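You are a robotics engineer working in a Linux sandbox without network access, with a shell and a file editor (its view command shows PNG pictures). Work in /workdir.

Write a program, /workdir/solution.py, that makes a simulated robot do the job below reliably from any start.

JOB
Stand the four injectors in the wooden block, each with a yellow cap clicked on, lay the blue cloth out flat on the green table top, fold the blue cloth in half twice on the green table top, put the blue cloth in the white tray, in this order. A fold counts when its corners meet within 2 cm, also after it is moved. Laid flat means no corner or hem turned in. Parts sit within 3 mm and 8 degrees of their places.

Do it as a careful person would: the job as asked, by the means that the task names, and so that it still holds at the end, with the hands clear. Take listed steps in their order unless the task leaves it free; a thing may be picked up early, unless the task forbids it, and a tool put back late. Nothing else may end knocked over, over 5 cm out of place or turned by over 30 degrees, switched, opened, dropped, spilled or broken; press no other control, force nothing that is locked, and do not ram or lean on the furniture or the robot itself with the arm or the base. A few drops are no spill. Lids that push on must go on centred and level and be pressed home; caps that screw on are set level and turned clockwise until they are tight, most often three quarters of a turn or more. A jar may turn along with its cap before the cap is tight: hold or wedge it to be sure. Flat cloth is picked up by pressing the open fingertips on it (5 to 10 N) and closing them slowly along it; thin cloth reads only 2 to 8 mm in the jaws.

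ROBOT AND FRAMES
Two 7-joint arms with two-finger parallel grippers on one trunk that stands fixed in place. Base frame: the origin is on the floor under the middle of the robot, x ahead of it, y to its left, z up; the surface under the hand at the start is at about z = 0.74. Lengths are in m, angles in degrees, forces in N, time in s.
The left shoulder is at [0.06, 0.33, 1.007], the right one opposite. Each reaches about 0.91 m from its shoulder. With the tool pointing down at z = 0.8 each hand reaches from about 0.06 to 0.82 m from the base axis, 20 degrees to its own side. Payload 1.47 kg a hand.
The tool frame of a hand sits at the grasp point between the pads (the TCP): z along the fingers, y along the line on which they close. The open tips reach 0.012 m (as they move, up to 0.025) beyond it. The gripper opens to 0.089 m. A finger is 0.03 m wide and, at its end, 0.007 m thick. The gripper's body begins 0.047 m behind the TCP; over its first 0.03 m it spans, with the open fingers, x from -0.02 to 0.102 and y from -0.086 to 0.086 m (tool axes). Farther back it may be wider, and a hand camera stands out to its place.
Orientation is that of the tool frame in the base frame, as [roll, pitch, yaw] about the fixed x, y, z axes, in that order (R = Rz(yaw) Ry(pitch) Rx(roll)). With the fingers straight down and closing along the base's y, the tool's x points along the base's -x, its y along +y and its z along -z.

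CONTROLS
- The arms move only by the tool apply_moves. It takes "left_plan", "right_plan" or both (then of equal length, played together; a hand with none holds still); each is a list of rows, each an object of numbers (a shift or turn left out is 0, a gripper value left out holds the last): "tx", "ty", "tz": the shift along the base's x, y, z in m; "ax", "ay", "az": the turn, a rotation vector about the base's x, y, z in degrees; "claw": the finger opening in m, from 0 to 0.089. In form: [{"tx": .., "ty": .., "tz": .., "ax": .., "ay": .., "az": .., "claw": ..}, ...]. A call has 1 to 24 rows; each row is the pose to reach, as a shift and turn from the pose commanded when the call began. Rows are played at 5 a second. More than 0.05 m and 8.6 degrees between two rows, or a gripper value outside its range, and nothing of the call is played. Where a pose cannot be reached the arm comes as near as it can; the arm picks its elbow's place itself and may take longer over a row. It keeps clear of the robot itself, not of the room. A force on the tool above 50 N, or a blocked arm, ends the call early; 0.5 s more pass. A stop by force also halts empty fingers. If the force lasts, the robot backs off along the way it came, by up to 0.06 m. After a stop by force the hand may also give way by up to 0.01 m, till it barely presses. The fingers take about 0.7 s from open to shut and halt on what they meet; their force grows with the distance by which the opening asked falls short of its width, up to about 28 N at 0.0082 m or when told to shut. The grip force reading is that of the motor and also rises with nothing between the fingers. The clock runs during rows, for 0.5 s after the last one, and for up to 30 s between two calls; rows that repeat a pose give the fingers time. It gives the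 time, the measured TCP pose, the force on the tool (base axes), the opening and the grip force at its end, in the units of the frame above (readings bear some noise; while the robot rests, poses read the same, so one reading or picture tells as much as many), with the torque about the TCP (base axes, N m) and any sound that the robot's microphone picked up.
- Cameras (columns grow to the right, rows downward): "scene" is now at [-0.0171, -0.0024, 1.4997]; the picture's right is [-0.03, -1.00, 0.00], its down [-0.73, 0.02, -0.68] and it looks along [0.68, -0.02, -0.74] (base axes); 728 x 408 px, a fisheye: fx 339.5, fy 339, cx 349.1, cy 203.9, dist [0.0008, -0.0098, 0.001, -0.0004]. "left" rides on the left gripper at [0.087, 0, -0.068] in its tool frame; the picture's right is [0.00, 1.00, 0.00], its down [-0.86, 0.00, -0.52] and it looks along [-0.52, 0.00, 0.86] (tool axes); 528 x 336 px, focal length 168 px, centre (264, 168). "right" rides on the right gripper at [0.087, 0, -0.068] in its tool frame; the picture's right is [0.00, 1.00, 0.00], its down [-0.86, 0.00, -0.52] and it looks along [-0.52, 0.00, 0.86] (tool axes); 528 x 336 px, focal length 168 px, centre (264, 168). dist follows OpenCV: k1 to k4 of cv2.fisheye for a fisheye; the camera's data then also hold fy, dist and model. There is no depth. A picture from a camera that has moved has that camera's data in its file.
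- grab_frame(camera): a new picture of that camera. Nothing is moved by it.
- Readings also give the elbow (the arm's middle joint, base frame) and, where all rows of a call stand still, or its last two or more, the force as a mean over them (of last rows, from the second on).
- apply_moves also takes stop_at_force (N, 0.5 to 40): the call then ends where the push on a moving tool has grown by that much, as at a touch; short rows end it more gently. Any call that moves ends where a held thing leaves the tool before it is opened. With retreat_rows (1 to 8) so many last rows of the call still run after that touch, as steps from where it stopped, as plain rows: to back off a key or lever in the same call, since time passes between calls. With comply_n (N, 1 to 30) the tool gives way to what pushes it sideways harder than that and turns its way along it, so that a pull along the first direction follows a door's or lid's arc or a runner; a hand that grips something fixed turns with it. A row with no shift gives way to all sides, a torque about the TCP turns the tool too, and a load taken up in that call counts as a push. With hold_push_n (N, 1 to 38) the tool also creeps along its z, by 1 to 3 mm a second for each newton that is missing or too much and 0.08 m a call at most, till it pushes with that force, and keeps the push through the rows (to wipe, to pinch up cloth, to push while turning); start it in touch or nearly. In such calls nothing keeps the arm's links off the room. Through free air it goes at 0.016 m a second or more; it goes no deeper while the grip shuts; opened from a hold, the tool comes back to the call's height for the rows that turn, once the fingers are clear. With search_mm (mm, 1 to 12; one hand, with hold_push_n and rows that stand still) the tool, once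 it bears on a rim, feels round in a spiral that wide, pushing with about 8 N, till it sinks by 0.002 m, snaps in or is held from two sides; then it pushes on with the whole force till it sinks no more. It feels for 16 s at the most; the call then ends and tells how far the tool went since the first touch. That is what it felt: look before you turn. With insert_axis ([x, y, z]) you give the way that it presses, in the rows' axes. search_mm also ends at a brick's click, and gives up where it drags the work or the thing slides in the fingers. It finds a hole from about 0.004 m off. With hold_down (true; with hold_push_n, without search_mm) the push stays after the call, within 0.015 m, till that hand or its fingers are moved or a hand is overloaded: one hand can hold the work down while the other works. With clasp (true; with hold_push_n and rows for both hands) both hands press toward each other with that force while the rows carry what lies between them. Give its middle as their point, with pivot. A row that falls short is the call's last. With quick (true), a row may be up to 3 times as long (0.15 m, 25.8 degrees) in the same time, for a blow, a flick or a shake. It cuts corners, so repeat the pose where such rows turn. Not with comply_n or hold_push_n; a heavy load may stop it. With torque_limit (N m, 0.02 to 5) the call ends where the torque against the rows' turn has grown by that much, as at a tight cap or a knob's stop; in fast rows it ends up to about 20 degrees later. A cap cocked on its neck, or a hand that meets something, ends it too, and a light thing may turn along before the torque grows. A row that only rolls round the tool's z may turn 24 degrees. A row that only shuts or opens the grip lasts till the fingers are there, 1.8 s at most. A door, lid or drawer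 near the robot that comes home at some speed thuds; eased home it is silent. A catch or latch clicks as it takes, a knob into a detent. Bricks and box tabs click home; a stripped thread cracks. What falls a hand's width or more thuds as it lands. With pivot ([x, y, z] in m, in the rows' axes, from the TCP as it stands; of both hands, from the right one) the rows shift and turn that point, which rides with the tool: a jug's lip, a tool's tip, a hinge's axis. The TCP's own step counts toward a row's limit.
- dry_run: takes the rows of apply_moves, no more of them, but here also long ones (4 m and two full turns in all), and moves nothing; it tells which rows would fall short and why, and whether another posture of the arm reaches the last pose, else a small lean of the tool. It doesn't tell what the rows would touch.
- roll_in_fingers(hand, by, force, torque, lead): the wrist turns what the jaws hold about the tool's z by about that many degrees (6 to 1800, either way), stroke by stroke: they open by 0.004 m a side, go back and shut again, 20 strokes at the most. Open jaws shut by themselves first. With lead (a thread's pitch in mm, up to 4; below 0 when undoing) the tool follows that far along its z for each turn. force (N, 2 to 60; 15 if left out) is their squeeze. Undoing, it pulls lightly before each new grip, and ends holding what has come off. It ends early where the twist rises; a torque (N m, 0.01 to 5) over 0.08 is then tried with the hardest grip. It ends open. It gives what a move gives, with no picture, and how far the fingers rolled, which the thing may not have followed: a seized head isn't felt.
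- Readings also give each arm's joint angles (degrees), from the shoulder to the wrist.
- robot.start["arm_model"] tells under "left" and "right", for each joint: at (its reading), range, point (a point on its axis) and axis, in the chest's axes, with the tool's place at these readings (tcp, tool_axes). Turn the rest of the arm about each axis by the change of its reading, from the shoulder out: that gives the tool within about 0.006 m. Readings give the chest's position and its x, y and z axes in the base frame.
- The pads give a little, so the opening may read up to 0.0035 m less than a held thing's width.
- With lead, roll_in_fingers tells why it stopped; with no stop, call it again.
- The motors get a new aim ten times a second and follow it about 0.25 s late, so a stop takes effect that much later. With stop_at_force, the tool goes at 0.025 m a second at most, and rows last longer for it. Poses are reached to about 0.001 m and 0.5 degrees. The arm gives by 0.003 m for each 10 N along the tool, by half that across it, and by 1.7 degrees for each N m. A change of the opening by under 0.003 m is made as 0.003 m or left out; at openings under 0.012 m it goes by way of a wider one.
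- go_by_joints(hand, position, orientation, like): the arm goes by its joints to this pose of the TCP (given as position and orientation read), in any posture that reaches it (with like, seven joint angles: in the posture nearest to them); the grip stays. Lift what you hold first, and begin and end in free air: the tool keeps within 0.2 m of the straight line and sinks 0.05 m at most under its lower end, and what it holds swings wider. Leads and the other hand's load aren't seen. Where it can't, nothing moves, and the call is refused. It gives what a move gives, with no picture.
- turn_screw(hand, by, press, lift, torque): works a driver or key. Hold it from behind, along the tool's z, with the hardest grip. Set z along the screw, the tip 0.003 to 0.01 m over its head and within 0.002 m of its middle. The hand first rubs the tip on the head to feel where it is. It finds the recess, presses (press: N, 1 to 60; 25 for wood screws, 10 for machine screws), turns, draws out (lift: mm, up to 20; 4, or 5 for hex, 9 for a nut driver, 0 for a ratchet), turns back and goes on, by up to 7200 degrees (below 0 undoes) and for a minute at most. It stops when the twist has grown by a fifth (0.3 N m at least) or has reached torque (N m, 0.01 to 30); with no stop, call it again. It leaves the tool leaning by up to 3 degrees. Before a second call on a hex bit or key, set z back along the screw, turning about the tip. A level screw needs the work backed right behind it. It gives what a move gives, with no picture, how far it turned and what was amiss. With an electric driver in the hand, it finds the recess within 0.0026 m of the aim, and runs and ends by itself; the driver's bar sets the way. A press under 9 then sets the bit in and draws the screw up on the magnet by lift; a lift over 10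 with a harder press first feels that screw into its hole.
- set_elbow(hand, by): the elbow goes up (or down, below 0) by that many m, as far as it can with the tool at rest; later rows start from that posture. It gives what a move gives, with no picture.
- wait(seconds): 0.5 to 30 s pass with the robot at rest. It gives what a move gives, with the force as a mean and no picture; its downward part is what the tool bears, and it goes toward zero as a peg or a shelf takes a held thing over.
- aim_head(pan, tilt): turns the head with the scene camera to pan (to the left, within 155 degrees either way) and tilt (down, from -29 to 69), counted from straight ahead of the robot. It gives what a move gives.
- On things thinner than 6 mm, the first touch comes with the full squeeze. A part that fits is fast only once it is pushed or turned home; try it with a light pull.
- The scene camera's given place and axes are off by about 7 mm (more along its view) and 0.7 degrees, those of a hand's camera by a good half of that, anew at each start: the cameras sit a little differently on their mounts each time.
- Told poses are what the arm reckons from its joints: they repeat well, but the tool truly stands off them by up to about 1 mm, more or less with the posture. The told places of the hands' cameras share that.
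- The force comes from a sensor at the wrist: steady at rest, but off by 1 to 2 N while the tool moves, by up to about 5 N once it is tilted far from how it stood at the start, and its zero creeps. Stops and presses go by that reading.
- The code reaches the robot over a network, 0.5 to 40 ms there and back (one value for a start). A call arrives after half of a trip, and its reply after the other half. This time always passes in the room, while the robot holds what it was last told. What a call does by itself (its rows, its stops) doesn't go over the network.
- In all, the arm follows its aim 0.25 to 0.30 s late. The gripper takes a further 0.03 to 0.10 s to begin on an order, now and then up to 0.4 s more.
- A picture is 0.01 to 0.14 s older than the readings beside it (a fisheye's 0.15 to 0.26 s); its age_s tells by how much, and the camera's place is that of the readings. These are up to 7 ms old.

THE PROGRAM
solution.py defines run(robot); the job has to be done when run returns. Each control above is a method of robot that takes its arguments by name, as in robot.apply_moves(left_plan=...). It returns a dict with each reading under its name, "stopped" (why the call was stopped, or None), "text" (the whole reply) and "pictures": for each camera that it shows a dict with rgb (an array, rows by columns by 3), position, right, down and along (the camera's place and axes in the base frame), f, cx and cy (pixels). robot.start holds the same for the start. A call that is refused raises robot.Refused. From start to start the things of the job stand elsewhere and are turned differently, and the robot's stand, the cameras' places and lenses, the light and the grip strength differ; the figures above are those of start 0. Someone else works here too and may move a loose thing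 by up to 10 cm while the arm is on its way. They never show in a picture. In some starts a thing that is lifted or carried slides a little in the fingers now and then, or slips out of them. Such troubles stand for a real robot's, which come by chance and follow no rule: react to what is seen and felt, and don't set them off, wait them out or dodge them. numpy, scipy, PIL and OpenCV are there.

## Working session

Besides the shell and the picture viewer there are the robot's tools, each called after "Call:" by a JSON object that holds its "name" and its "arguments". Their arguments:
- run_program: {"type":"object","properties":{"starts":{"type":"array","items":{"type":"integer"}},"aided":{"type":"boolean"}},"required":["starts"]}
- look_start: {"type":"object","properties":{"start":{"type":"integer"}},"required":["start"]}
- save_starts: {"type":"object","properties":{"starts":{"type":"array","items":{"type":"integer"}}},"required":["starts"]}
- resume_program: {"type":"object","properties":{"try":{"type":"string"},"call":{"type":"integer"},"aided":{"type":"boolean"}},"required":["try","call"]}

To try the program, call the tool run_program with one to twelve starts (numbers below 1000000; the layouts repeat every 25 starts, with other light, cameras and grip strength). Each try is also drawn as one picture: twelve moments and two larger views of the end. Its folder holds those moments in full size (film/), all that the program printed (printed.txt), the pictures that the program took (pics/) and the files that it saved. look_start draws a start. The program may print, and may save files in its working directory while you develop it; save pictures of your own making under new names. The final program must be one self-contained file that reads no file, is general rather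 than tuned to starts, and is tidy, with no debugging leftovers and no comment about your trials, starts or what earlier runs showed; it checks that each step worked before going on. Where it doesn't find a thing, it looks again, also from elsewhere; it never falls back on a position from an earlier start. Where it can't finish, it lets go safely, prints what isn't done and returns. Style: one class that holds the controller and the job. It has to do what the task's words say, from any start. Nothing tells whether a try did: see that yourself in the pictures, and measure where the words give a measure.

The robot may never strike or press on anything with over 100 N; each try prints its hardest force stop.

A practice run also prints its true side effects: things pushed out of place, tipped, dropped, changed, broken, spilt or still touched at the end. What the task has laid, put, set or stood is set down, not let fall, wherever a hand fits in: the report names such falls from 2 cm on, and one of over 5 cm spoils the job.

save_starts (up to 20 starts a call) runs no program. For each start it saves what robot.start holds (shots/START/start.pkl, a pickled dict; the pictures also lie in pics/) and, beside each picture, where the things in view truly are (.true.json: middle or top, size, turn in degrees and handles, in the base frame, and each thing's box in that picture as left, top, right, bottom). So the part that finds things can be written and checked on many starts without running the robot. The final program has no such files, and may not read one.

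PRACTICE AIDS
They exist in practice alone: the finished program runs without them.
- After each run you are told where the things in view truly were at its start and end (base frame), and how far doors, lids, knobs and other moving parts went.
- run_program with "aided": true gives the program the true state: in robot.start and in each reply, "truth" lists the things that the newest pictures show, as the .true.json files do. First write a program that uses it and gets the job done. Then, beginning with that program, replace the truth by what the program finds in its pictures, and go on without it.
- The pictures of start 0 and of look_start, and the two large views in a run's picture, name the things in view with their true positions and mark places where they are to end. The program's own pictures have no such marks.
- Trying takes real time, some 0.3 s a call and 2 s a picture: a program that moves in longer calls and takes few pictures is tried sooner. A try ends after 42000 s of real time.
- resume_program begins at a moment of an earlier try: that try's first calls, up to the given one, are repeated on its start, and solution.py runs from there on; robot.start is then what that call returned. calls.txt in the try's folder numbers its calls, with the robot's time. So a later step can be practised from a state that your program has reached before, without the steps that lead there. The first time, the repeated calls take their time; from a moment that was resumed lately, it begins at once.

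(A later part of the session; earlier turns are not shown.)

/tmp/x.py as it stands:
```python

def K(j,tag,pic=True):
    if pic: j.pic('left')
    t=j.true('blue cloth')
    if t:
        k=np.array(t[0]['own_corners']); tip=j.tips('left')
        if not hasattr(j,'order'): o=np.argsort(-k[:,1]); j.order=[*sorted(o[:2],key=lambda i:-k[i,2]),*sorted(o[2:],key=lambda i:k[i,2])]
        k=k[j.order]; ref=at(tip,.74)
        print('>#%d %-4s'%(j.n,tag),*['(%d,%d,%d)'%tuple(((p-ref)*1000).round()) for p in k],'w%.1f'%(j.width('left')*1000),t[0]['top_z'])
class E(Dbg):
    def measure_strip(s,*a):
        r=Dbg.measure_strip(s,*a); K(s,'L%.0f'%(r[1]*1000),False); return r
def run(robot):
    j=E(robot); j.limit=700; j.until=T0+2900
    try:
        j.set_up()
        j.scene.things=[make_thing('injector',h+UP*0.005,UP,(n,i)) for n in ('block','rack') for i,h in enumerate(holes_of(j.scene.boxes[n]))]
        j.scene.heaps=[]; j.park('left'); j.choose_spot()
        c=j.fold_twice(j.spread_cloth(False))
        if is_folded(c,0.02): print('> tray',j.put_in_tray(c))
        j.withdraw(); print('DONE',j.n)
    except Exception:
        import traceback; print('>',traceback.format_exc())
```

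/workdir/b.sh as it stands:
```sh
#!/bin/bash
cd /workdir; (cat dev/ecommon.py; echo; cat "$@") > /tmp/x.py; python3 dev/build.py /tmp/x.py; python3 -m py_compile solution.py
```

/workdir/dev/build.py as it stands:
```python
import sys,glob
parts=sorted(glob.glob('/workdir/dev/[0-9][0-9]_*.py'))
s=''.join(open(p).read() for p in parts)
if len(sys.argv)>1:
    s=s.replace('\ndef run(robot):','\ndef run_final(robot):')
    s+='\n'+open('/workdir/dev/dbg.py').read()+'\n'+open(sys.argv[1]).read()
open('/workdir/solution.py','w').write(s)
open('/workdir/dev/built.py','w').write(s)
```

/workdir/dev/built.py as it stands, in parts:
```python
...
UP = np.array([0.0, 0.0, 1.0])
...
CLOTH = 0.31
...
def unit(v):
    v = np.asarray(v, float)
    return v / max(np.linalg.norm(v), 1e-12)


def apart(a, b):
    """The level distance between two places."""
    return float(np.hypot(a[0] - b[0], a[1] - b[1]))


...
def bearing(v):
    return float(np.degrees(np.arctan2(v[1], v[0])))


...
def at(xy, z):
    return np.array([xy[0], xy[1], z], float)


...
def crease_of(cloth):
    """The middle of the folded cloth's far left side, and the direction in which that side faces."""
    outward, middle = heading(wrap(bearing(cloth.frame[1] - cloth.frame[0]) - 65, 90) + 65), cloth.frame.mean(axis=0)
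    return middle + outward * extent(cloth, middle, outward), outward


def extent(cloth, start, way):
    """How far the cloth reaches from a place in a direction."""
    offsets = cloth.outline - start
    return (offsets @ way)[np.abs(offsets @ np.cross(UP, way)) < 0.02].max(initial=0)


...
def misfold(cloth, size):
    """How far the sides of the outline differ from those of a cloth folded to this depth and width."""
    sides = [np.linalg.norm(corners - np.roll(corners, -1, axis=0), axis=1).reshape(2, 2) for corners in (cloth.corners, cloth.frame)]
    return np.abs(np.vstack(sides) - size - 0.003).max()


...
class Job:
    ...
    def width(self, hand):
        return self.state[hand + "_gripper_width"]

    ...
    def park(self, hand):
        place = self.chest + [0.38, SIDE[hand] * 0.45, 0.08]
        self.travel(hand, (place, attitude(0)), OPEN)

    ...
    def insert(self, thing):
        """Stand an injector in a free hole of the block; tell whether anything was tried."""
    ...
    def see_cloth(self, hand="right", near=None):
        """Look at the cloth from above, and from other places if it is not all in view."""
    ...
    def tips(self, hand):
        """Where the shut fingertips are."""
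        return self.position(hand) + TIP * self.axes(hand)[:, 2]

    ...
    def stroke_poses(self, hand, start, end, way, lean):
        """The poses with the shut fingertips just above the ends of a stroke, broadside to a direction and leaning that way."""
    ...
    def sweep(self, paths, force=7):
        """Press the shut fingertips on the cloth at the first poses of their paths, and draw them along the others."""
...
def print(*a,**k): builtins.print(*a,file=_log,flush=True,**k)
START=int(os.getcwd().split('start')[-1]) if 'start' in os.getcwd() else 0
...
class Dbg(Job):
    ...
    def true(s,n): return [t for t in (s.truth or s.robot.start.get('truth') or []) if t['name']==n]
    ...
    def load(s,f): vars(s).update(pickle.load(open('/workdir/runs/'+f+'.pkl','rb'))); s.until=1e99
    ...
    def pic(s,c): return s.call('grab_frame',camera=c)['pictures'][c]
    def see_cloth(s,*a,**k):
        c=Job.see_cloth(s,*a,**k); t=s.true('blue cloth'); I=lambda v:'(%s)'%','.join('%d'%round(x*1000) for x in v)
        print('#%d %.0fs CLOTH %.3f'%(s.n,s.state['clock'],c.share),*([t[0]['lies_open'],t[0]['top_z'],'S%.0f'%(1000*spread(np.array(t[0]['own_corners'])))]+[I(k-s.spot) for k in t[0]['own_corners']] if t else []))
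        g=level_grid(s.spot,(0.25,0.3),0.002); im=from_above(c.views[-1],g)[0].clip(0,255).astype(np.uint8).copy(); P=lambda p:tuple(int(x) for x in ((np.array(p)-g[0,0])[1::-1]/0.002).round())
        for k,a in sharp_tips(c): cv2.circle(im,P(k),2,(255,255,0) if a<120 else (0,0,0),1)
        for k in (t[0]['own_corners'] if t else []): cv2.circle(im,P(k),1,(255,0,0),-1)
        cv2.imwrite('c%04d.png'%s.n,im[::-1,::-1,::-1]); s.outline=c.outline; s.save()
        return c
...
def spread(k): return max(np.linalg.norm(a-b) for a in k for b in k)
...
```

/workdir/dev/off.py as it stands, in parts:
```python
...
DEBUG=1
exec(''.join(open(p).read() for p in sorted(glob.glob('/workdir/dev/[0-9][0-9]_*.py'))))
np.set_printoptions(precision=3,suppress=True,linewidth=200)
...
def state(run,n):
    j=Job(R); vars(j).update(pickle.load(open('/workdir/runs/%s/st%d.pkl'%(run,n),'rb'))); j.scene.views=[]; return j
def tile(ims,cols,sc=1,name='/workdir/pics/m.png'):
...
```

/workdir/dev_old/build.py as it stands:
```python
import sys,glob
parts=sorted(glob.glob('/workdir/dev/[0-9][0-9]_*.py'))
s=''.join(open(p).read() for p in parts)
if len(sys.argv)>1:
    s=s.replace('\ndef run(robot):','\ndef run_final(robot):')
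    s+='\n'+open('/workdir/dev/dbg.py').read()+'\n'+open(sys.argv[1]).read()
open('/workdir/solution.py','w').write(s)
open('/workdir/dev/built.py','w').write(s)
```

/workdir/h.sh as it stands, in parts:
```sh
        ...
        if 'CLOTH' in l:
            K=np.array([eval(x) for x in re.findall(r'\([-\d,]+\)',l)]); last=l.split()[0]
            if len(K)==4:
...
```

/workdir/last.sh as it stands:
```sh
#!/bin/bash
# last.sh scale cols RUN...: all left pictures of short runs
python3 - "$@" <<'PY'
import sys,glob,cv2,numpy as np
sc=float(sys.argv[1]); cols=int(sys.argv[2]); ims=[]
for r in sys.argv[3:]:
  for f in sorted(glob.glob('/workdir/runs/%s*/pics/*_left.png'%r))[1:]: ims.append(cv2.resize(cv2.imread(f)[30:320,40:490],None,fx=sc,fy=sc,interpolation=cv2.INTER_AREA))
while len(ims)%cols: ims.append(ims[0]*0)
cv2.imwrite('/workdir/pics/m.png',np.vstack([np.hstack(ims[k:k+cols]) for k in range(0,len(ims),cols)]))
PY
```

```bash
cd /workdir && python3 - <<'PY'
import glob,cv2,numpy as np
ims=[]
for s in (251,252,255,256,257,262):
    fs=sorted(glob.glob('runs/138_start%d/c0*.png'%s))
    n=[int(l.split()[0][1:]) for l in open('runs/138_start%d/log.txt'%s) if ' loop ' in l][-1]
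    f=[f for f in fs if int(f[-8:-4])>n][0]
    i=cv2.imread(f)[50:230,60:240]; i=cv2.resize(i,None,fx=2,fy=2,interpolation=cv2.INTER_CUBIC); i=np.clip(i*(170/np.percentile(i,90)),0,255).astype(np.uint8); cv2.putText(i,str(s),(2,12),0,0.45,(0,255,255),1); ims.append(i)
cv2.imwrite('pics/m.png',np.vstack([np.hstack(ims[:3]),np.hstack(ims[3:])]))
PY
grep -n -B1 -A1 -E "pinch|tray spare" runs/138_start257/log.txt | tail -14 | cut -c1-170
```

```text
54-  flat 0.0063 [3. 4. 3. 3.] (1.0, 0)
55:  #307 pinch {'left': (array([0.001, 0.136, 0.009]), -91, 0.0029), 'right': (array([-0.002, -0.137,  0.009]), -91, 0.0029)}
56-  #314 TEXT right hand out of reach, approached as far as the arm can: row 1
--
74-#399 857s CLOTH 0.270 0.27 0.755 S7 (-138,10,2) (-138,7,3) (-140,13,4) (-135,13,1)
75:  tray spare -0.330 -0.127 over -0.153 mis 0.0046 [0.7773 0.2663 0.762 ] -13.684249149198054
76:  #404 pinch {'left': (array([-0.023,  0.029,  0.01 ]), -47, 0.0101)}
77-  #412 TEXT left hand out of reach, approached as far as the arm can: row 1
78-#423 905s CLOTH 0.268 0.27 0.772 S49 (170,202,7) (172,203,9) (164,249,17) (170,202,5)
79:  tray spare 0.003 0.077 over 0.062 mis 0.0197 [0.7774 0.2662 0.762 ] -13.694909309790727
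80-  #425 TEXT left hand out of reach, approached as far as the arm can: row 1
81-#436 929s CLOTH 0.267 0.27 0.772 S49 (170,202,7) (172,203,9) (164,249,17) (170,202,5)
82:  tray spare 0.003 0.077 over 0.063 mis 0.0197 [0.7774 0.2663 0.762 ] -13.623860661215748
83-> tray True
```

View /workdir/pics/m.png

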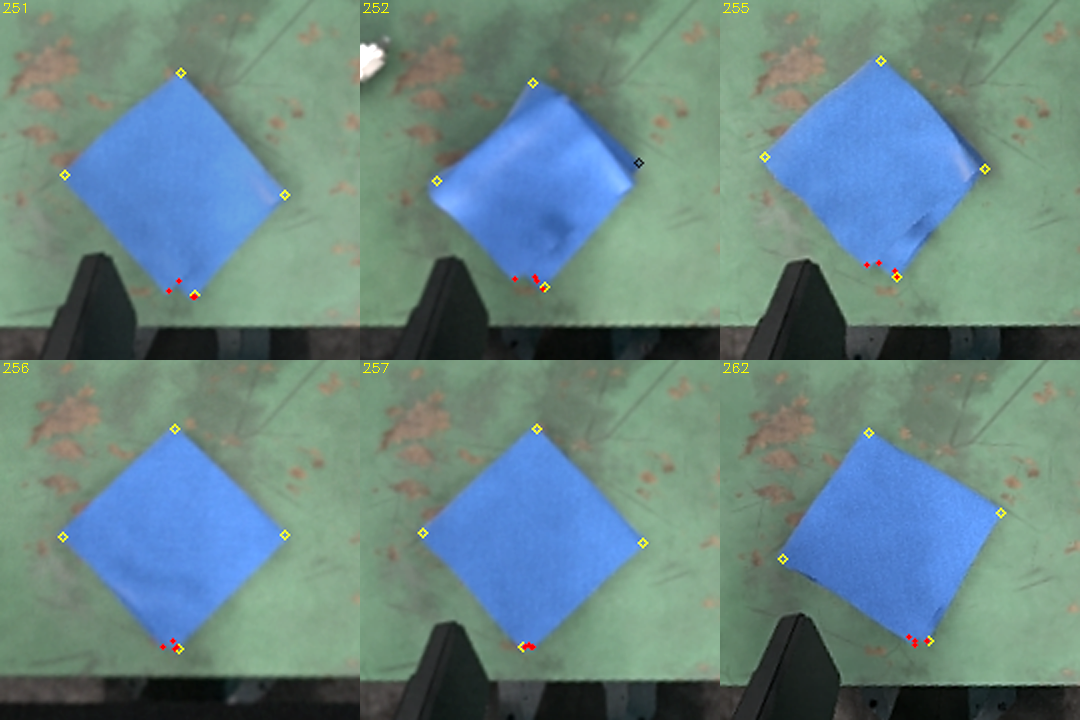

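```bash
cd /workdir && python3 - <<'PY'
import glob,cv2,numpy as np
ims=[]
for s in (256,257,262):
    fs=sorted(glob.glob('runs/138_start%d/pics/*_left.png'%s),key=lambda f:int(f.split('/')[-1].split('_')[0]))
    i=cv2.imread(fs[-3])[70:270,130:400]; i=cv2.resize(i,None,fx=1.6,fy=1.6,interpolation=cv2.INTER_CUBIC); cv2.putText(i,str(s),(2,12),0,0.45,(0,255,255),1); ims.append(i)
cv2.imwrite('pics/m.png',np.hstack(ims))
PY
sed -n 400,415p runs/138_start257/calls.txt | cut -c1-100
```

```text
400 861.0 s apply_moves
401 862.7 s apply_moves
402 863.9 s apply_moves
403 866.8 s apply_moves
404 868.1 s apply_moves
405 873.1 s apply_moves
406 875.6 s apply_moves
407 876.8 s apply_moves
408 879.3 s apply_moves
409 880.0 s apply_moves
410 882.2 s apply_moves
411 885.8 s apply_moves
412 887.2 s set_elbow
413 888.2 s wait
414 888.2 s grab_frame
415 893.6 s apply_moves
```

View /workdir/pics/m.png

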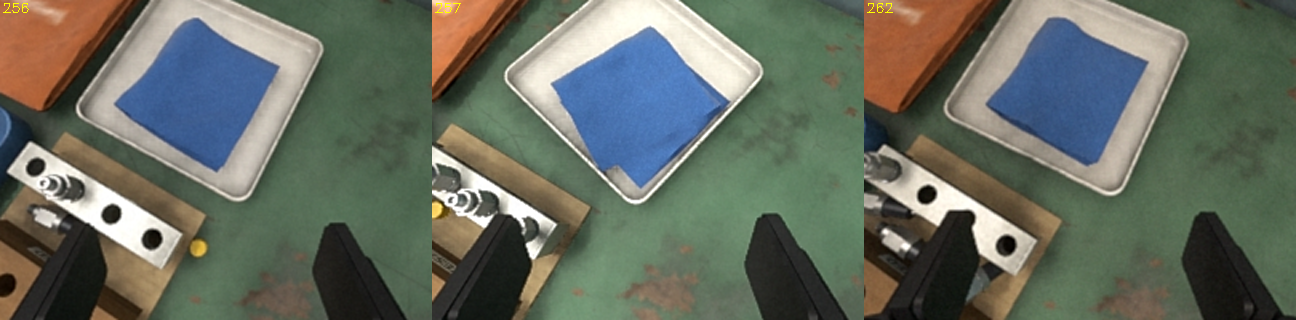

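```bash
cd /workdir && ls runs/138_start25[125]/st*.pkl | sort -V | awk -F/ '{a[$2]=$3} END{for(k in a) print k,a[k]}'; tail -4 runs/138_start251/calls.txt; cat > dev/e53.py <<'EOF'
FROM=eval(open('/workdir/q.txt').read())
def run(robot):
  try:
    j=Dbg(robot); j.load('%s_start%d/st%d'%(FROM[START][0],START,FROM[START][1])); j.scene.views=[]
    S=Record(c=None,out=None,order=None,ref=None)
    def K(tag,look=True):
        if look: S.c=j.see_cloth('left',None if S.c is None else S.c.middle)
        else: j.pic('left')
        t=j.true('blue cloth'); k=np.array(t[0]['own_corners']); S.crease,S.out=crease_of(S.c); S.left=np.cross(UP,S.out)
        if S.order is None: S.order=np.argsort(k[:,2],kind='stable'); S.ref=k[S.order[0]]
        sides=np.linalg.norm(S.c.frame-np.roll(S.c.frame,-1,axis=0),axis=1)
        print('> %-6s'%tag,*['(%d,%d,%d)'%tuple(np.round([(p-S.ref)@S.out*1000,(p-S.ref)@S.left*1000,p[2]*1000-740])) for p in k[S.order]],'S%.0f m%.0f len%.0f wid%.0f dir%.0f top%.0f'%(1000*spread(k),1000*misfold(S.c,(CLOTH/2,CLOTH/2)),1000*np.ptp(S.c.outline@S.out),1000*np.ptp(S.c.outline@S.left),bearing(S.out),t[0]['top_z']*1000-740))
    def rim(side): 
        p=S.c.middle+S.left*side; return p-S.out*extent(S.c,p,-S.out)
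    def push(side,by,inset=0.001,F=6):
        a=rim(side)+S.out*inset; j.sweep({'left':j.stroke_poses('left',a,a+S.out*by,S.out,0)},F)
    j.park('right'); K('start')
    exec(PLAN,dict(globals(),**locals()))
  except Exception:
    import traceback; print('>',traceback.format_exc())
EOF
cat > y.sh <<'EOF'
#!/bin/bash
cd /workdir; printf 'PLAN="""%s"""\n' "$1" > /tmp/p.py; ./b.sh dev/e53.py /tmp/p.py
EOF
chmod +x y.sh; python3 - <<'PY'
import glob
q={s:('138',max(int(f.split('/st')[-1][:-4]) for f in glob.glob('/workdir/runs/138_start%d/st*.pkl'%s))) for s in (251,252,255)}
open('/workdir/q.txt','w').write(repr(q)); print(q)
PY
./y.sh "push(0.03,0.016); K('push'); j.even_corners(S.c); K('nudge')"
```

```text
138_start251 st206.pkl
138_start252 st298.pkl
138_start255 st333.pkl
206 416.0 s grab_frame
207 419.7 s apply_moves
208 421.7 s apply_moves
209 423.7 s apply_moves
{251: ('138', 206), 252: ('138', 298), 255: ('138', 333)}
```

Call:
{"name": "resume_program", "arguments": {"try": "138_start251", "call": 208, "aided": true}}

```text
start 251: the program ran to its end; ended at 483 s after 41 calls; force stops 0; side effects: none; picture: runs/139_start251/film.png
truly, at the start (base frame, m): tested injector middle [0.57, 0.344, 0.802], turned -90.0 degrees; tested injector middle [0.57, 0.298, 0.802], turned -90.0 degrees; tested injector middle [0.57, 0.252, 0.802], turned -90.0 degrees; tested injector middle [0.57, 0.206, 0.802], turned -90.0 degrees; yellow dust cap middle [0.528, 0.278, 0.759], turned -95.0 degrees; yellow dust cap middle [0.529, 0.33, 0.759], turned 143.0 degrees; yellow dust cap middle [0.407, 0.355, 0.759], turned 63.0 degrees; blue cloth middle [0.413, -0.366, 0.757], its own corners [[0.519, -0.292, 0.741], [0.479, -0.402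, 0.741], [0.343, -0.378, 0.741], [0.331, -0.284, 0.741]], 29% lying open; green table top top [0.67, 0.09, 0.74], turned -90.0 degrees; cloth tray top [0.74, 0.275, 0.744], turned -90.0 degrees; carrying block middle [0.472, 0.275, 0.777], turned -90.0 degrees; injector board middle [0.48, 0.275, 0.77], turned -90.0 degrees; orange t-shirt middle [0.463, 0.555, 0.783], its own corners (two of the hem, then the upper outer ends) [[0.344, 0.555, 0.749], [0.502, 0.571, 0.745], [0.364, 0.44, 0.756], [0.385, 0.636, 0.749]], the middle of its top edge [0.591, 0.484, 0.746], 14% lying open; laundry tray middle [0.47, 0.547, 0.762], turned -90.0 degrees
truly, at the end (base frame, m): tested injector middle [0.57, 0.344, 0.802], turned -90.0 degrees; tested injector middle [0.57, 0.298, 0.802], turned -90.0 degrees; tested injector middle [0.57, 0.252, 0.802], turned -90.0 degrees; tested injector middle [0.57, 0.206, 0.802], turned -90.0 degrees; yellow dust cap middle [0.528, 0.278, 0.759], turned -95.0 degrees; yellow dust cap middle [0.524, 0.373, 0.759], turned 161.0 degrees; yellow dust cap middle [0.529, 0.33, 0.759], turned 143.0 degrees; yellow dust cap middle [0.407, 0.355, 0.759], turned 63.0 degrees; blue cloth middle [0.462, -0.072, 0.745], its own corners [[0.355, -0.082, 0.744], [0.356, -0.085, 0.745], [0.354, -0.068, 0.755], [0.37, -0.066, 0.741]], 27% lying open; green table top top [0.67, 0.09, 0.74], turned -90.0 degrees; cloth tray top [0.74, 0.275, 0.744], turned -90.0 degrees; red peg middle [0.685, -0.255, 0.746], turned -4.0 degrees; yellow peg middle [0.685, -0.305, 0.746], turned 5.0 degrees
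```

```bash
cd /workdir; grep -h -E '^>|drag' runs/139*/log.txt
```

```text
> start  (0,0,1) (-21,0,3) (-23,-2,4) (0,13,10) S28 m23 len181 wid160 dir43 top36
  #13 drag ('l', array([-122.,  -34.]), array([-111.,  -26.,    2.]), array([-2., -0.,  7.])) 
> push   (11,1,1) (-11,0,3) (-11,-2,4) (11,14,9) S28 m22 len180 wid161 dir40 top35
> nudge  (8,1,1) (-14,0,4) (-15,-3,5) (-5,10,15) S24 m12 len170 wid160 dir43 top35
```

```bash
cd /workdir && python3 - <<'PY'
p='dev/e53.py'; s=open(p).read()
s=s.replace("    j.park('right'); K('start')","""    def push2(side,by,pin=0.008,inset=0.001,F=6):
        a=rim(side)+S.out*inset; p=S.c.middle+S.left*side; b=p+S.out*(extent(S.c,p,S.out)-pin)
        j.sweep({'left':j.stroke_poses('left',b,b,S.out,-10),'right':j.stroke_poses('right',a,a+S.out*by,-S.out,-10)},F); j.park('right')
    j.park('right'); K('start')""")
open(p,'w').write(s)
PY
./y.sh "push2(0.03,0.02); K('push'); j.even_corners(S.c); K('nudge')"
```

```text
(no output)
```

Call:
{"name": "resume_program", "arguments": {"try": "138_start251", "call": 208, "aided": true}}

```text
start 251: the program ran to its end; ended at 493 s after 43 calls; force stops 0; side effects: none; picture: runs/140_start251/film.png
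truly, at the start (base frame, m): tested injector middle [0.57, 0.344, 0.802], turned -90.0 degrees; tested injector middle [0.57, 0.298, 0.802], turned -90.0 degrees; tested injector middle [0.57, 0.252, 0.802], turned -90.0 degrees; tested injector middle [0.57, 0.206, 0.802], turned -90.0 degrees; yellow dust cap middle [0.528, 0.278, 0.759], turned -95.0 degrees; yellow dust cap middle [0.529, 0.33, 0.759], turned 143.0 degrees; yellow dust cap middle [0.407, 0.355, 0.759], turned 63.0 degrees; blue cloth middle [0.413, -0.366, 0.757], its own corners [[0.519, -0.292, 0.741], [0.479, -0.402, 0.741], [0.343, -0.378, 0.741], [0.331, -0.284, 0.741]], 29% lying open; green table top top [0.67, 0.09, 0.74], turned -90.0 degrees; cloth tray top [0.74, 0.275, 0.744], turned -90.0 degrees; carrying block middle [0.472, 0.275, 0.777], turned -90.0 degrees; injector board middle [0.48, 0.275, 0.77], turned -90.0 degrees; orange t-shirt middle [0.463, 0.555, 0.783], its own corners (two of the hem, then the upper outer ends) [[0.344, 0.555, 0.749], [0.502, 0.571, 0.745], [0.364, 0.44, 0.756], [0.385, 0.636, 0.749]], the middle of its top edge [0.591, 0.484, 0.746], 14% lying open; laundry tray middle [0.47, 0.547, 0.762], turned -90.0 degrees
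truly, at the end (base frame, m): tested injector middle [0.57, 0.344, 0.802], turned -90.0 degrees; tested injector middle [0.57, 0.298, 0.802], turned -90.0 degrees; tested injector middle [0.57, 0.252, 0.802], turned -90.0 degrees; tested injector middle [0.57, 0.206, 0.802], turned -90.0 degrees; yellow dust cap middle [0.528, 0.278, 0.759], turned -95.0 degrees; yellow dust cap middle [0.524, 0.373, 0.759], turned 161.0 degrees; yellow dust cap middle [0.529, 0.33, 0.759], turned 143.0 degrees; yellow dust cap middle [0.407, 0.355, 0.759], turned 63.0 degrees; blue cloth middle [0.459, -0.073, 0.745], its own corners [[0.352, -0.084, 0.744], [0.353, -0.087, 0.746], [0.349, -0.067, 0.747], [0.366, -0.069, 0.741]], 27% lying open; green table top top [0.67, 0.09, 0.74], turned -90.0 degrees; cloth tray top [0.74, 0.275, 0.744], turned -90.0 degrees; red peg middle [0.685, -0.255, 0.746], turned -4.0 degrees; yellow peg middle [0.685, -0.305, 0.746], turned 5.0 degrees
```

```bash
cd /workdir; grep -h -E '^>|drag|STOP|TEXT|SHORT' runs/140*/log.txt; ./last.sh 0.7 4 140
```

```text
  #3 TEXT left hand out of reach, approached as far as the arm can: row 1
  #7 TEXT left hand out of reach, approached as far as the arm can: row 1
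> start  (0,0,1) (-21,0,3) (-23,-2,4) (0,13,10) S28 m23 len181 wid160 dir43 top36
  #14 drag ('l', array([-0., 77.]), array([ 5., 80.,  2.]), array([-0.,  1.,  6.])) ('r', array([-122.,  -32.]), array([-108.,  -21.,    2.]), array([-2., -1.,  6.])) 
> push   (4,2,1) (-18,1,4) (-18,-2,5) (6,15,8) S30 m21 len179 wid163 dir42 top33
  #24 TEXT left hand out of reach, approached as far as the arm can: row 1
> nudge  (3,2,1) (-18,0,4) (-19,-3,6) (-8,14,7) S23 m14 len172 wid161 dir42 top35
```

View /workdir/pics/m.png

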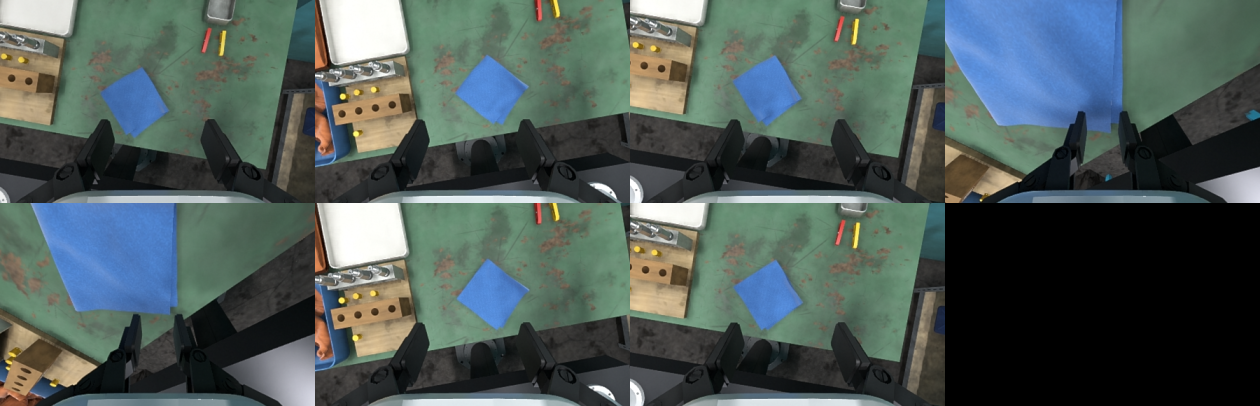

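```bash
cd /workdir && cat > dev/e54.py <<'EOF'
FROM=eval(open('/workdir/q.txt').read())
class E(Dbg):
    order=None; trace=False
    def K(j,tag):
        j.pic('scene'); t=j.true('blue cloth')
        if not t: j.pic('left'); t=j.true('blue cloth')
        else: j.pic('left')
        k=np.array(t[0]['own_corners'])
        if j.order is None: j.order=np.argsort(k[:,2],kind='stable')
        k=k[j.order]; I=lambda v:'(%s)'%','.join('%d'%round(x*1000) for x in v)
        print('> %-6s'%tag,I(k[0]-j.tips('left')),*[I(p-k[0]) for p in k[1:]],'w%.1f'%(j.width('left')*1000),'tip',I(j.tips('left')-j.spot),'top%.0f'%(t[0]['top_z']*1000-740))
    def follow(s,paths,**k):
        if s.trace and len(paths.get('left',()))>3 and k.get('step')==0.018:
            s.K('pinch')
            for p in paths['left']: ok=Dbg.follow(s,{'left':[p]},**k); s.K('way')
            return ok
        return Dbg.follow(s,paths,**k)
    def slide_fingers(s,*a,**k):
        Dbg.slide_fingers(s,*a,**k)
        if s.trace: s.K('slid')
    def draw_in(s,*a):
        s.trace=True; s.K('start'); Dbg.draw_in(s,*a); s.K('end'); s.trace=False
def run(robot):
  try:
    j=E(robot); j.load('%s_start%d/st%d'%(FROM[START][0],START,FROM[START][1])); j.scene.views=[]
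    j.draw_in(*crease_of(j.see_cloth('left')))
  except Exception:
    import traceback; print('>',traceback.format_exc())
EOF
python3 - <<'PY'
q=eval(open('/workdir/q.txt').read()); q[257]=('138',399); open('/workdir/q.txt','w').write(repr(q))
PY
./b.sh dev/e54.py
```

```text
(no output)
```

Call:
{"name": "resume_program", "arguments": {"try": "138_start257", "call": 399, "aided": true}}

```text
start 257: the program ran to its end; ended at 893 s after 40 calls; force stops 0; side effects: none; picture: runs/141_start257/film.png
truly, at the start (base frame, m): tested injector middle [0.526, 0.408, 0.764], turned 25.0 degrees; tested injector middle [0.57, 0.348, 0.802], turned -90.0 degrees; tested injector middle [0.57, 0.302, 0.802], turned -90.0 degrees; tested injector middle [0.57, 0.256, 0.802], turned -90.0 degrees; yellow dust cap middle [0.361, 0.404, 0.759], turned 56.0 degrees; yellow dust cap middle [0.417, 0.417, 0.759], turned -14.0 degrees; yellow dust cap middle [0.423, 0.34, 0.759], turned 6.0 degrees; yellow dust cap middle [0.529, 0.365, 0.759], turned -113.0 degrees; blue cloth middle [0.448, -0.347, 0.76], its own corners [[0.546, -0.312, 0.741], [0.493, -0.415, 0.741], [0.369, -0.354, 0.741], [0.491, -0.298, 0.786]], 24% lying open; green table top top [0.67, 0.14, 0.74], turned -90.0 degrees; cloth tray top [0.778, 0.266, 0.744], turned -104.0 degrees; carrying block middle [0.472, 0.325, 0.777], turned -90.0 degrees; injector board middle [0.48, 0.325, 0.77], turned -90.0 degrees
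truly, at the end (base frame, m): tested injector middle [0.526, 0.408, 0.764], turned 25.0 degrees; tested injector middle [0.57, 0.348, 0.802], turned -90.0 degrees; tested injector middle [0.57, 0.302, 0.802], turned -90.0 degrees; tested injector middle [0.57, 0.256, 0.802], turned -90.0 degrees; blue cloth middle [0.765, 0.261, 0.751], its own corners [[0.674, 0.211, 0.746], [0.674, 0.211, 0.748], [0.672, 0.21, 0.75], [0.676, 0.214, 0.745]], 23% lying open; green table top top [0.67, 0.14, 0.74], turned -90.0 degrees; cloth tray top [0.778, 0.266, 0.744], turned -104.0 degrees; white tray middle [0.778, 0.266, 0.751], turned -104.0 degrees; folded orange t-shirt middle [0.793, 0.591, 0.769], turned -89.0 degrees; folded orange t-shirt middle [0.81, 0.596, 0.749], turned -91.0 degrees; injector board middle [0.48, 0.325, 0.77], turned -90.0 degrees; carrying block middle [0.472, 0.325, 0.777], turned -90.0 degrees; laundry tray middle [0.47, 0.598, 0.762], turned -90.0 degrees; orange t-shirt middle [0.463, 0.606, 0.783], its own corners (two of the hem, then the upper outer ends) [[0.344, 0.606, 0.749], [0.502, 0.622, 0.745], [0.364, 0.49, 0.756], [0.385, 0.687, 0.749]], the middle of its top edge [0.591, 0.534, 0.746], 14% lying open
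```

```bash
cd /workdir; grep -h -E '^>|drag|STOP|TEXT|SHORT' runs/141*/log.txt; ./last.sh 0.6 5 141
```

```text
> start  (-106,78,-245) (-3,-3,1) (-3,-6,2) (-5,0,3) w88.9 tip (-29,-65,246) top15
> slid   (-109,-14,-2) (-4,-2,1) (-4,-5,2) (-6,-1,3) w4.7 tip (-22,28,3) top38
> pinch  (-109,-14,-9) (-3,-2,1) (-3,-5,2) (-5,-1,3) w4.7 tip (-22,29,10) top45
> way    (-108,-11,-14) (-4,-3,1) (-4,-6,2) (-6,-2,3) w4.7 tip (-4,47,15) top50
> way    (-89,-39,-40) (-2,-3,1) (-2,-6,2) (-4,-3,3) w4.7 tip (222,100,41) top75
> way    (-82,-48,-49) (-2,-4,1) (-1,-7,2) (-4,-5,3) w4.7 tip (237,158,50) top84
> way    (-81,-46,-45) (-3,-2,1) (-2,-3,3) (-5,-4,5) w4.7 tip (261,256,50) top84
> way    (-84,-72,-11) (-2,-3,1) (-2,-3,3) (-5,-4,5) w4.7 tip (272,304,16) top51
> slid   (-94,-109,-3) (-2,-3,1) (-2,-3,3) (-4,-4,5) w74.5 tip (280,337,8) top41
> end    (-93,-110,-97) (-2,-3,1) (-2,-3,3) (-4,-4,5) w74.5 tip (279,338,102) top41
```

View /workdir/pics/m.png

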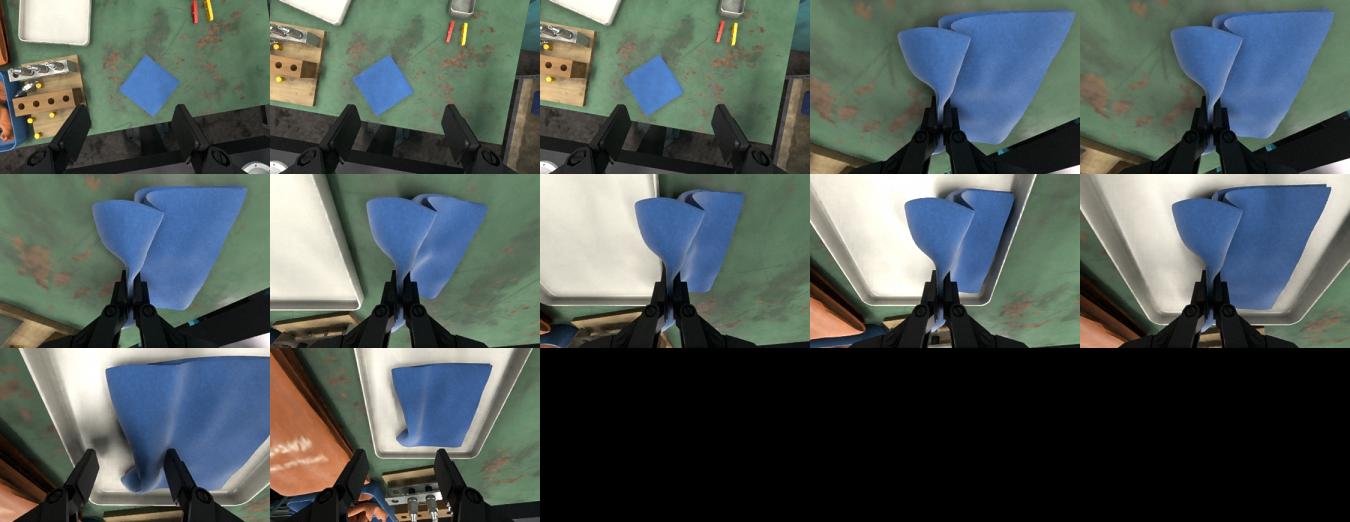

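```bash
cd /workdir && python3 - <<'PY'
p='dev/e54.py'; s=open(p).read()
s=s.replace("j.draw_in(*crease_of(j.see_cloth('left')))","""c=Record(outline=j.outline); box=cv2.boxPoints(cv2.minAreaRect(c.outline[:,:2].astype(np.float32))); m=c.outline.mean(0)
    c.frame=np.array(sorted((at(k,m[2]) for k in box),key=lambda k:bearing(k-m))); j.draw_in(*crease_of(c))""").replace("s.K('start'); ","")
open(p,'w').write(s)
PY
./b.sh dev/e54.py
```

```text
(no output)
```

Call:
{"name": "resume_program", "arguments": {"try": "138_start257", "call": 399, "aided": true}}

```text
start 257: the program ran to its end; ended at 886 s after 32 calls; force stops 0; side effects: none; picture: runs/142_start257/film.png
truly, at the start (base frame, m): tested injector middle [0.526, 0.408, 0.764], turned 25.0 degrees; tested injector middle [0.57, 0.348, 0.802], turned -90.0 degrees; tested injector middle [0.57, 0.302, 0.802], turned -90.0 degrees; tested injector middle [0.57, 0.256, 0.802], turned -90.0 degrees; yellow dust cap middle [0.361, 0.404, 0.759], turned 56.0 degrees; yellow dust cap middle [0.417, 0.417, 0.759], turned -14.0 degrees; yellow dust cap middle [0.423, 0.34, 0.759], turned 6.0 degrees; yellow dust cap middle [0.529, 0.365, 0.759], turned -113.0 degrees; blue cloth middle [0.448, -0.347, 0.76], its own corners [[0.546, -0.312, 0.741], [0.493, -0.415, 0.741], [0.369, -0.354, 0.741], [0.491, -0.298, 0.786]], 24% lying open; green table top top [0.67, 0.14, 0.74], turned -90.0 degrees; cloth tray top [0.778, 0.266, 0.744], turned -104.0 degrees; carrying block middle [0.472, 0.325, 0.777], turned -90.0 degrees; injector board middle [0.48, 0.325, 0.77], turned -90.0 degrees
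truly, at the end (base frame, m): tested injector middle [0.526, 0.408, 0.764], turned 25.0 degrees; tested injector middle [0.57, 0.348, 0.802], turned -90.0 degrees; tested injector middle [0.57, 0.302, 0.802], turned -90.0 degrees; tested injector middle [0.57, 0.256, 0.802], turned -90.0 degrees; blue cloth middle [0.763, 0.266, 0.749], its own corners [[0.671, 0.217, 0.746], [0.672, 0.215, 0.747], [0.669, 0.217, 0.748], [0.671, 0.215, 0.745]], 25% lying open; green table top top [0.67, 0.14, 0.74], turned -90.0 degrees; cloth tray top [0.778, 0.266, 0.744], turned -104.0 degrees; white tray middle [0.778, 0.266, 0.751], turned -104.0 degrees; folded orange t-shirt middle [0.793, 0.591, 0.769], turned -89.0 degrees; folded orange t-shirt middle [0.81, 0.596, 0.749], turned -91.0 degrees; injector board middle [0.48, 0.325, 0.77], turned -90.0 degrees; carrying block middle [0.472, 0.325, 0.777], turned -90.0 degrees; laundry tray middle [0.47, 0.598, 0.762], turned -90.0 degrees; orange t-shirt middle [0.463, 0.606, 0.783], its own corners (two of the hem, then the upper outer ends) [[0.344, 0.606, 0.749], [0.502, 0.622, 0.745], [0.364, 0.49, 0.756], [0.385, 0.687, 0.749]], the middle of its top edge [0.591, 0.534, 0.746], 14% lying open
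```

```bash
cd /workdir; grep -h -E '^>|drag|STOP|TEXT|SHORT' runs/142*/log.txt; ./last.sh 0.6 5 142
```

```text
> slid   (-109,-16,-2) (-3,-2,1) (-3,-5,2) (-6,0,3) w6.5 tip (-21,27,3) top39
> pinch  (-110,-16,-10) (-3,-3,1) (-3,-6,2) (-6,-1,3) w6.5 tip (-22,29,11) top47
> way    (-111,-12,-15) (-3,-2,1) (-2,-5,2) (-5,0,3) w6.5 tip (-4,46,16) top51
> way    (-97,-33,-39) (-1,-2,2) (0,-5,2) (-2,0,3) w6.5 tip (222,101,40) top75
> way    (-89,-45,-50) (-1,-2,1) (0,-4,2) (-3,0,3) w6.5 tip (237,159,51) top86
> way    (-92,-47,-45) (0,2,1) (1,1,3) (0,4,4) w6.5 tip (260,256,50) top85
> way    (-90,-73,-11) (-1,2,1) (0,1,3) (-2,4,4) w6.5 tip (272,305,16) top52
> slid   (-99,-109,0) (0,2,1) (1,0,2) (-2,2,3) w74.2 tip (280,338,5) top27
> end    (-99,-109,-95) (0,2,1) (1,0,2) (-2,2,3) w74.2 tip (280,337,100) top27
```

View /workdir/pics/m.png

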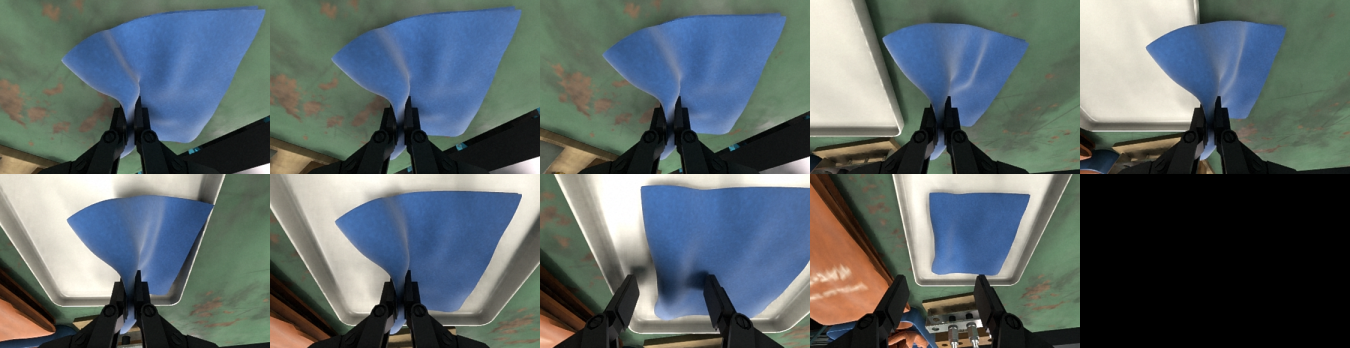

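```bash
cd /workdir && cat > dev/an1.py <<'EOF'
import sys,glob,re,pickle,os
sys.path.insert(0,'/workdir/dev'); os.chdir('/tmp')
from built import *
import builtins; print=builtins.print
rows=[]
for d in sorted(glob.glob('/workdir/runs/*')):
    r=int(d.split('/')[-1][:3])
    if r<int(sys.argv[1]) or not os.path.exists(d+'/log.txt'): continue
    seen=set()
    for l in open(d+'/log.txt'):
        if 'CLOTH' not in l: continue
        K=np.array([eval(x) for x in re.findall(r'\([-\d,]+\)',l)]); n=int(l.split()[0][1:]); f=d+'/st%d.pkl'%n
        if len(K)!=4 or float(l.split()[3])>0.34 or not os.path.exists(f): continue
        S=spread(K)
        if S>70: continue
        st=pickle.load(open(f,'rb'))
        if 'outline' not in st: continue
        c=Record(outline=st['outline']); box=cv2.boxPoints(cv2.minAreaRect(c.outline[:,:2].astype(np.float32))); m=c.outline.mean(0)
        c.frame=np.array(sorted((at(k,m[2]) for k in box),key=lambda k:bearing(k-m))); sides=[unit(b-a) for a,b in zip(c.frame,np.roll(c.frame,-1,axis=0))]
        c.corners=np.array([c.outline[np.argmax(c.outline@(b-a))] for b,a in zip(np.roll(sides,1,axis=0),sides)])
        tray=apart(m,st['scene'].boxes['tray'].top)<0.06
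        key=(tray,round(S/3))
        if key in seen: continue
        seen.add(key)
        out=crease_of(c)[1]; left=np.cross(UP,out); u=c.outline@out*1000; v=c.outline@left*1000; u-=u.min(); v-=v.min()
        K=K[np.argsort(K[:,2],kind='stable')]; D=K[1:]-K[0]
        rear=u<70
        rows.append((tray,S,'%s %s n%d S%.0f m%.0f len%.0f wid%.0f rw%.0f notch%.0f sh%.0f '%('T' if tray else '-',d.split('/')[-1].replace('_start',':'),n,S,1000*misfold(c,(CLOTH/2,CLOTH/2)),u.max(),v.max(),np.ptp(v[rear]),np.hypot(u,v-v[rear].max()).min(),float(l.split()[3])*1000)+''.join('(%d,%d)'%(p@out,p@left) for p in D)))
for t,S,s in sorted(rows):
    if len(sys.argv)<3 or t==int(sys.argv[2]): print(s)
EOF
python3 dev/an1.py 100 1
```

```text
T 110:239 n1131 S6 m17 len153 wid159 rw158 notch4 sh232 (-4,1)(-5,0)(-3,3)
T 110:225 n1134 S7 m16 len152 wid162 rw162 notch5 sh237 (-2,0)(-1,3)(0,4)
T 109:200 n366 S9 m9 len160 wid167 rw159 notch4 sh262 (-1,-2)(-1,0)(-3,-3)
T 123:284 n460 S9 m10 len153 wid162 rw161 notch4 sh247 (-1,-4)(-2,-5)(1,-4)
T 123:284 n441 S11 m13 len153 wid162 rw160 notch4 sh243 (-1,-4)(-3,-4)(-2,-6)
T 138:262 n303 S11 m15 len151 wid162 rw161 notch6 sh244 (3,3)(-4,-4)(-1,-1)
T 138:256 n331 S12 m18 len154 wid162 rw162 notch3 sh247 (0,-5)(0,-6)(-2,-8)
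T 109:204 n305 S12 m112 len164 wid112 rw112 notch4 sh138 (1,6)(-8,7)(-6,8)
T 123:289 n312 S12 m12 len161 wid160 rw159 notch4 sh253 (-8,0)(-10,-2)(0,-1)
T 114:208 n41 S12 m12 len154 wid163 rw158 notch3 sh249 (-2,-3)(0,-2)(5,0)
T 109:214 n668 S12 m9 len161 wid167 rw161 notch3 sh262 (0,-3)(5,0)(4,-2)
T 110:231 n1024 S13 m10 len155 wid161 rw160 notch6 sh252 (1,1)(1,0)(11,4)
T 109:202 n322 S13 m9 len165 wid167 rw163 notch4 sh269 (-6,0)(4,0)(-7,-5)
T 115:250 n519 S13 m8 len155 wid164 rw164 notch5 sh249 (1,3)(0,4)(5,8)
T 109:206 n358 S14 m12 len158 wid164 rw162 notch6 sh259 (1,0)(2,-4)(8,-2)
T 115:256 n319 S14 m11 len155 wid160 rw160 notch4 sh245 (0,0)(0,0)(9,0)
T 114:208 n24 S14 m10 len154 wid162 rw158 notch4 sh248 (2,3)(1,1)(8,2)
T 123:283 n337 S15 m12 len153 wid160 rw159 notch3 sh249 (0,0)(0,0)(4,1)
T 123:250 n396 S15 m9 len157 wid167 rw165 notch4 sh260 (13,0)(11,-4)(10,-6)
T 109:203 n341 S16 m8 len163 wid166 rw166 notch3 sh272 (0,-2)(2,-2)(12,-3)
T 123:278 n347 S16 m16 len150 wid166 rw166 notch4 sh246 (1,-5)(2,-9)(1,-11)
T 123:251 n291 S17 m20 len154 wid167 rw167 notch4 sh249 (0,-1)(0,-8)(9,-10)
T 123:250 n378 S17 m16 len156 wid169 rw166 notch4 sh256 (16,0)(13,-4)(12,-7)
T 123:277 n490 S17 m8 len160 wid162 rw162 notch6 sh260 (-4,0)(-6,-9)(5,2)
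T 115:252 n319 S17 m7 len160 wid163 rw162 notch4 sh256 (0,4)(-2,0)(13,6)
T 108:126 n96 S17 m20 len155 wid176 rw173 notch7 sh267 (-6,0)(11,0)(9,0)
T 123:278 n329 S17 m15 len150 wid168 rw168 notch6 sh245 (1,-5)(3,-10)(3,-11)
T 110:237 n1351 S18 m13 len155 wid161 rw160 notch4 sh243 (3,1)(-1,-1)(14,-2)
T 110:235 n1043 S18 m9 len160 wid160 rw160 notch4 sh258 (-1,0)(-1,-2)(16,0)
T 115:263 n446 S18 m14 len153 wid163 rw162 notch6 sh246 (1,-1)(1,0)(11,-6)
T 115:257 n302 S19 m11 len157 wid161 rw161 notch5 sh251 (0,2)(13,1)(-4,-2)
T 110:232 n826 S19 m12 len157 wid159 rw159 notch5 sh250 (1,2)(16,4)(-2,0)
T 123:283 n317 S21 m14 len154 wid161 rw161 notch3 sh252 (0,0)(0,0)(15,3)
T 111:208 n96 S22 m10 len155 wid163 rw161 notch4 sh253 (2,3)(1,1)(17,4)
T 112:208 n6 S22 m10 len154 wid162 rw160 notch3 sh250 (2,3)(1,1)(17,4)
T 113:208 n6 S22 m12 len154 wid161 rw161 notch5 sh250 (2,3)(1,1)(17,4)
T 114:208 n6 S22 m12 len154 wid161 rw159 notch5 sh249 (2,3)(1,1)(17,4)
T 113:208 n22 S23 m10 len155 wid163 rw161 notch4 sh250 (-2,-2)(0,-1)(15,2)
T 109:213 n527 S24 m11 len169 wid165 rw162 notch8 sh271 (0,0)(12,-15)(14,7)
T 110:233 n1161 S24 m12 len160 wid163 rw161 notch9 sh254 (3,2)(1,1)(23,6)
T 123:251 n270 S24 m20 len155 wid167 rw167 notch2 sh249 (0,0)(0,-7)(20,-9)
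T 123:277 n471 S25 m13 len161 wid162 rw161 notch5 sh257 (-5,0)(-6,-9)(14,4)
T 109:208 n319 S37 m28 len181 wid165 rw164 notch12 sh277 (-1,0)(-4,-5)(30,7)
T 123:286 n410 S39 m11 len169 wid165 rw165 notch10 sh272 (-2,3)(12,3)(35,12)
T 138:257 n423 S49 m20 len167 wid178 rw178 notch22 sh268 (0,0)(1,-1)(43,19)
```

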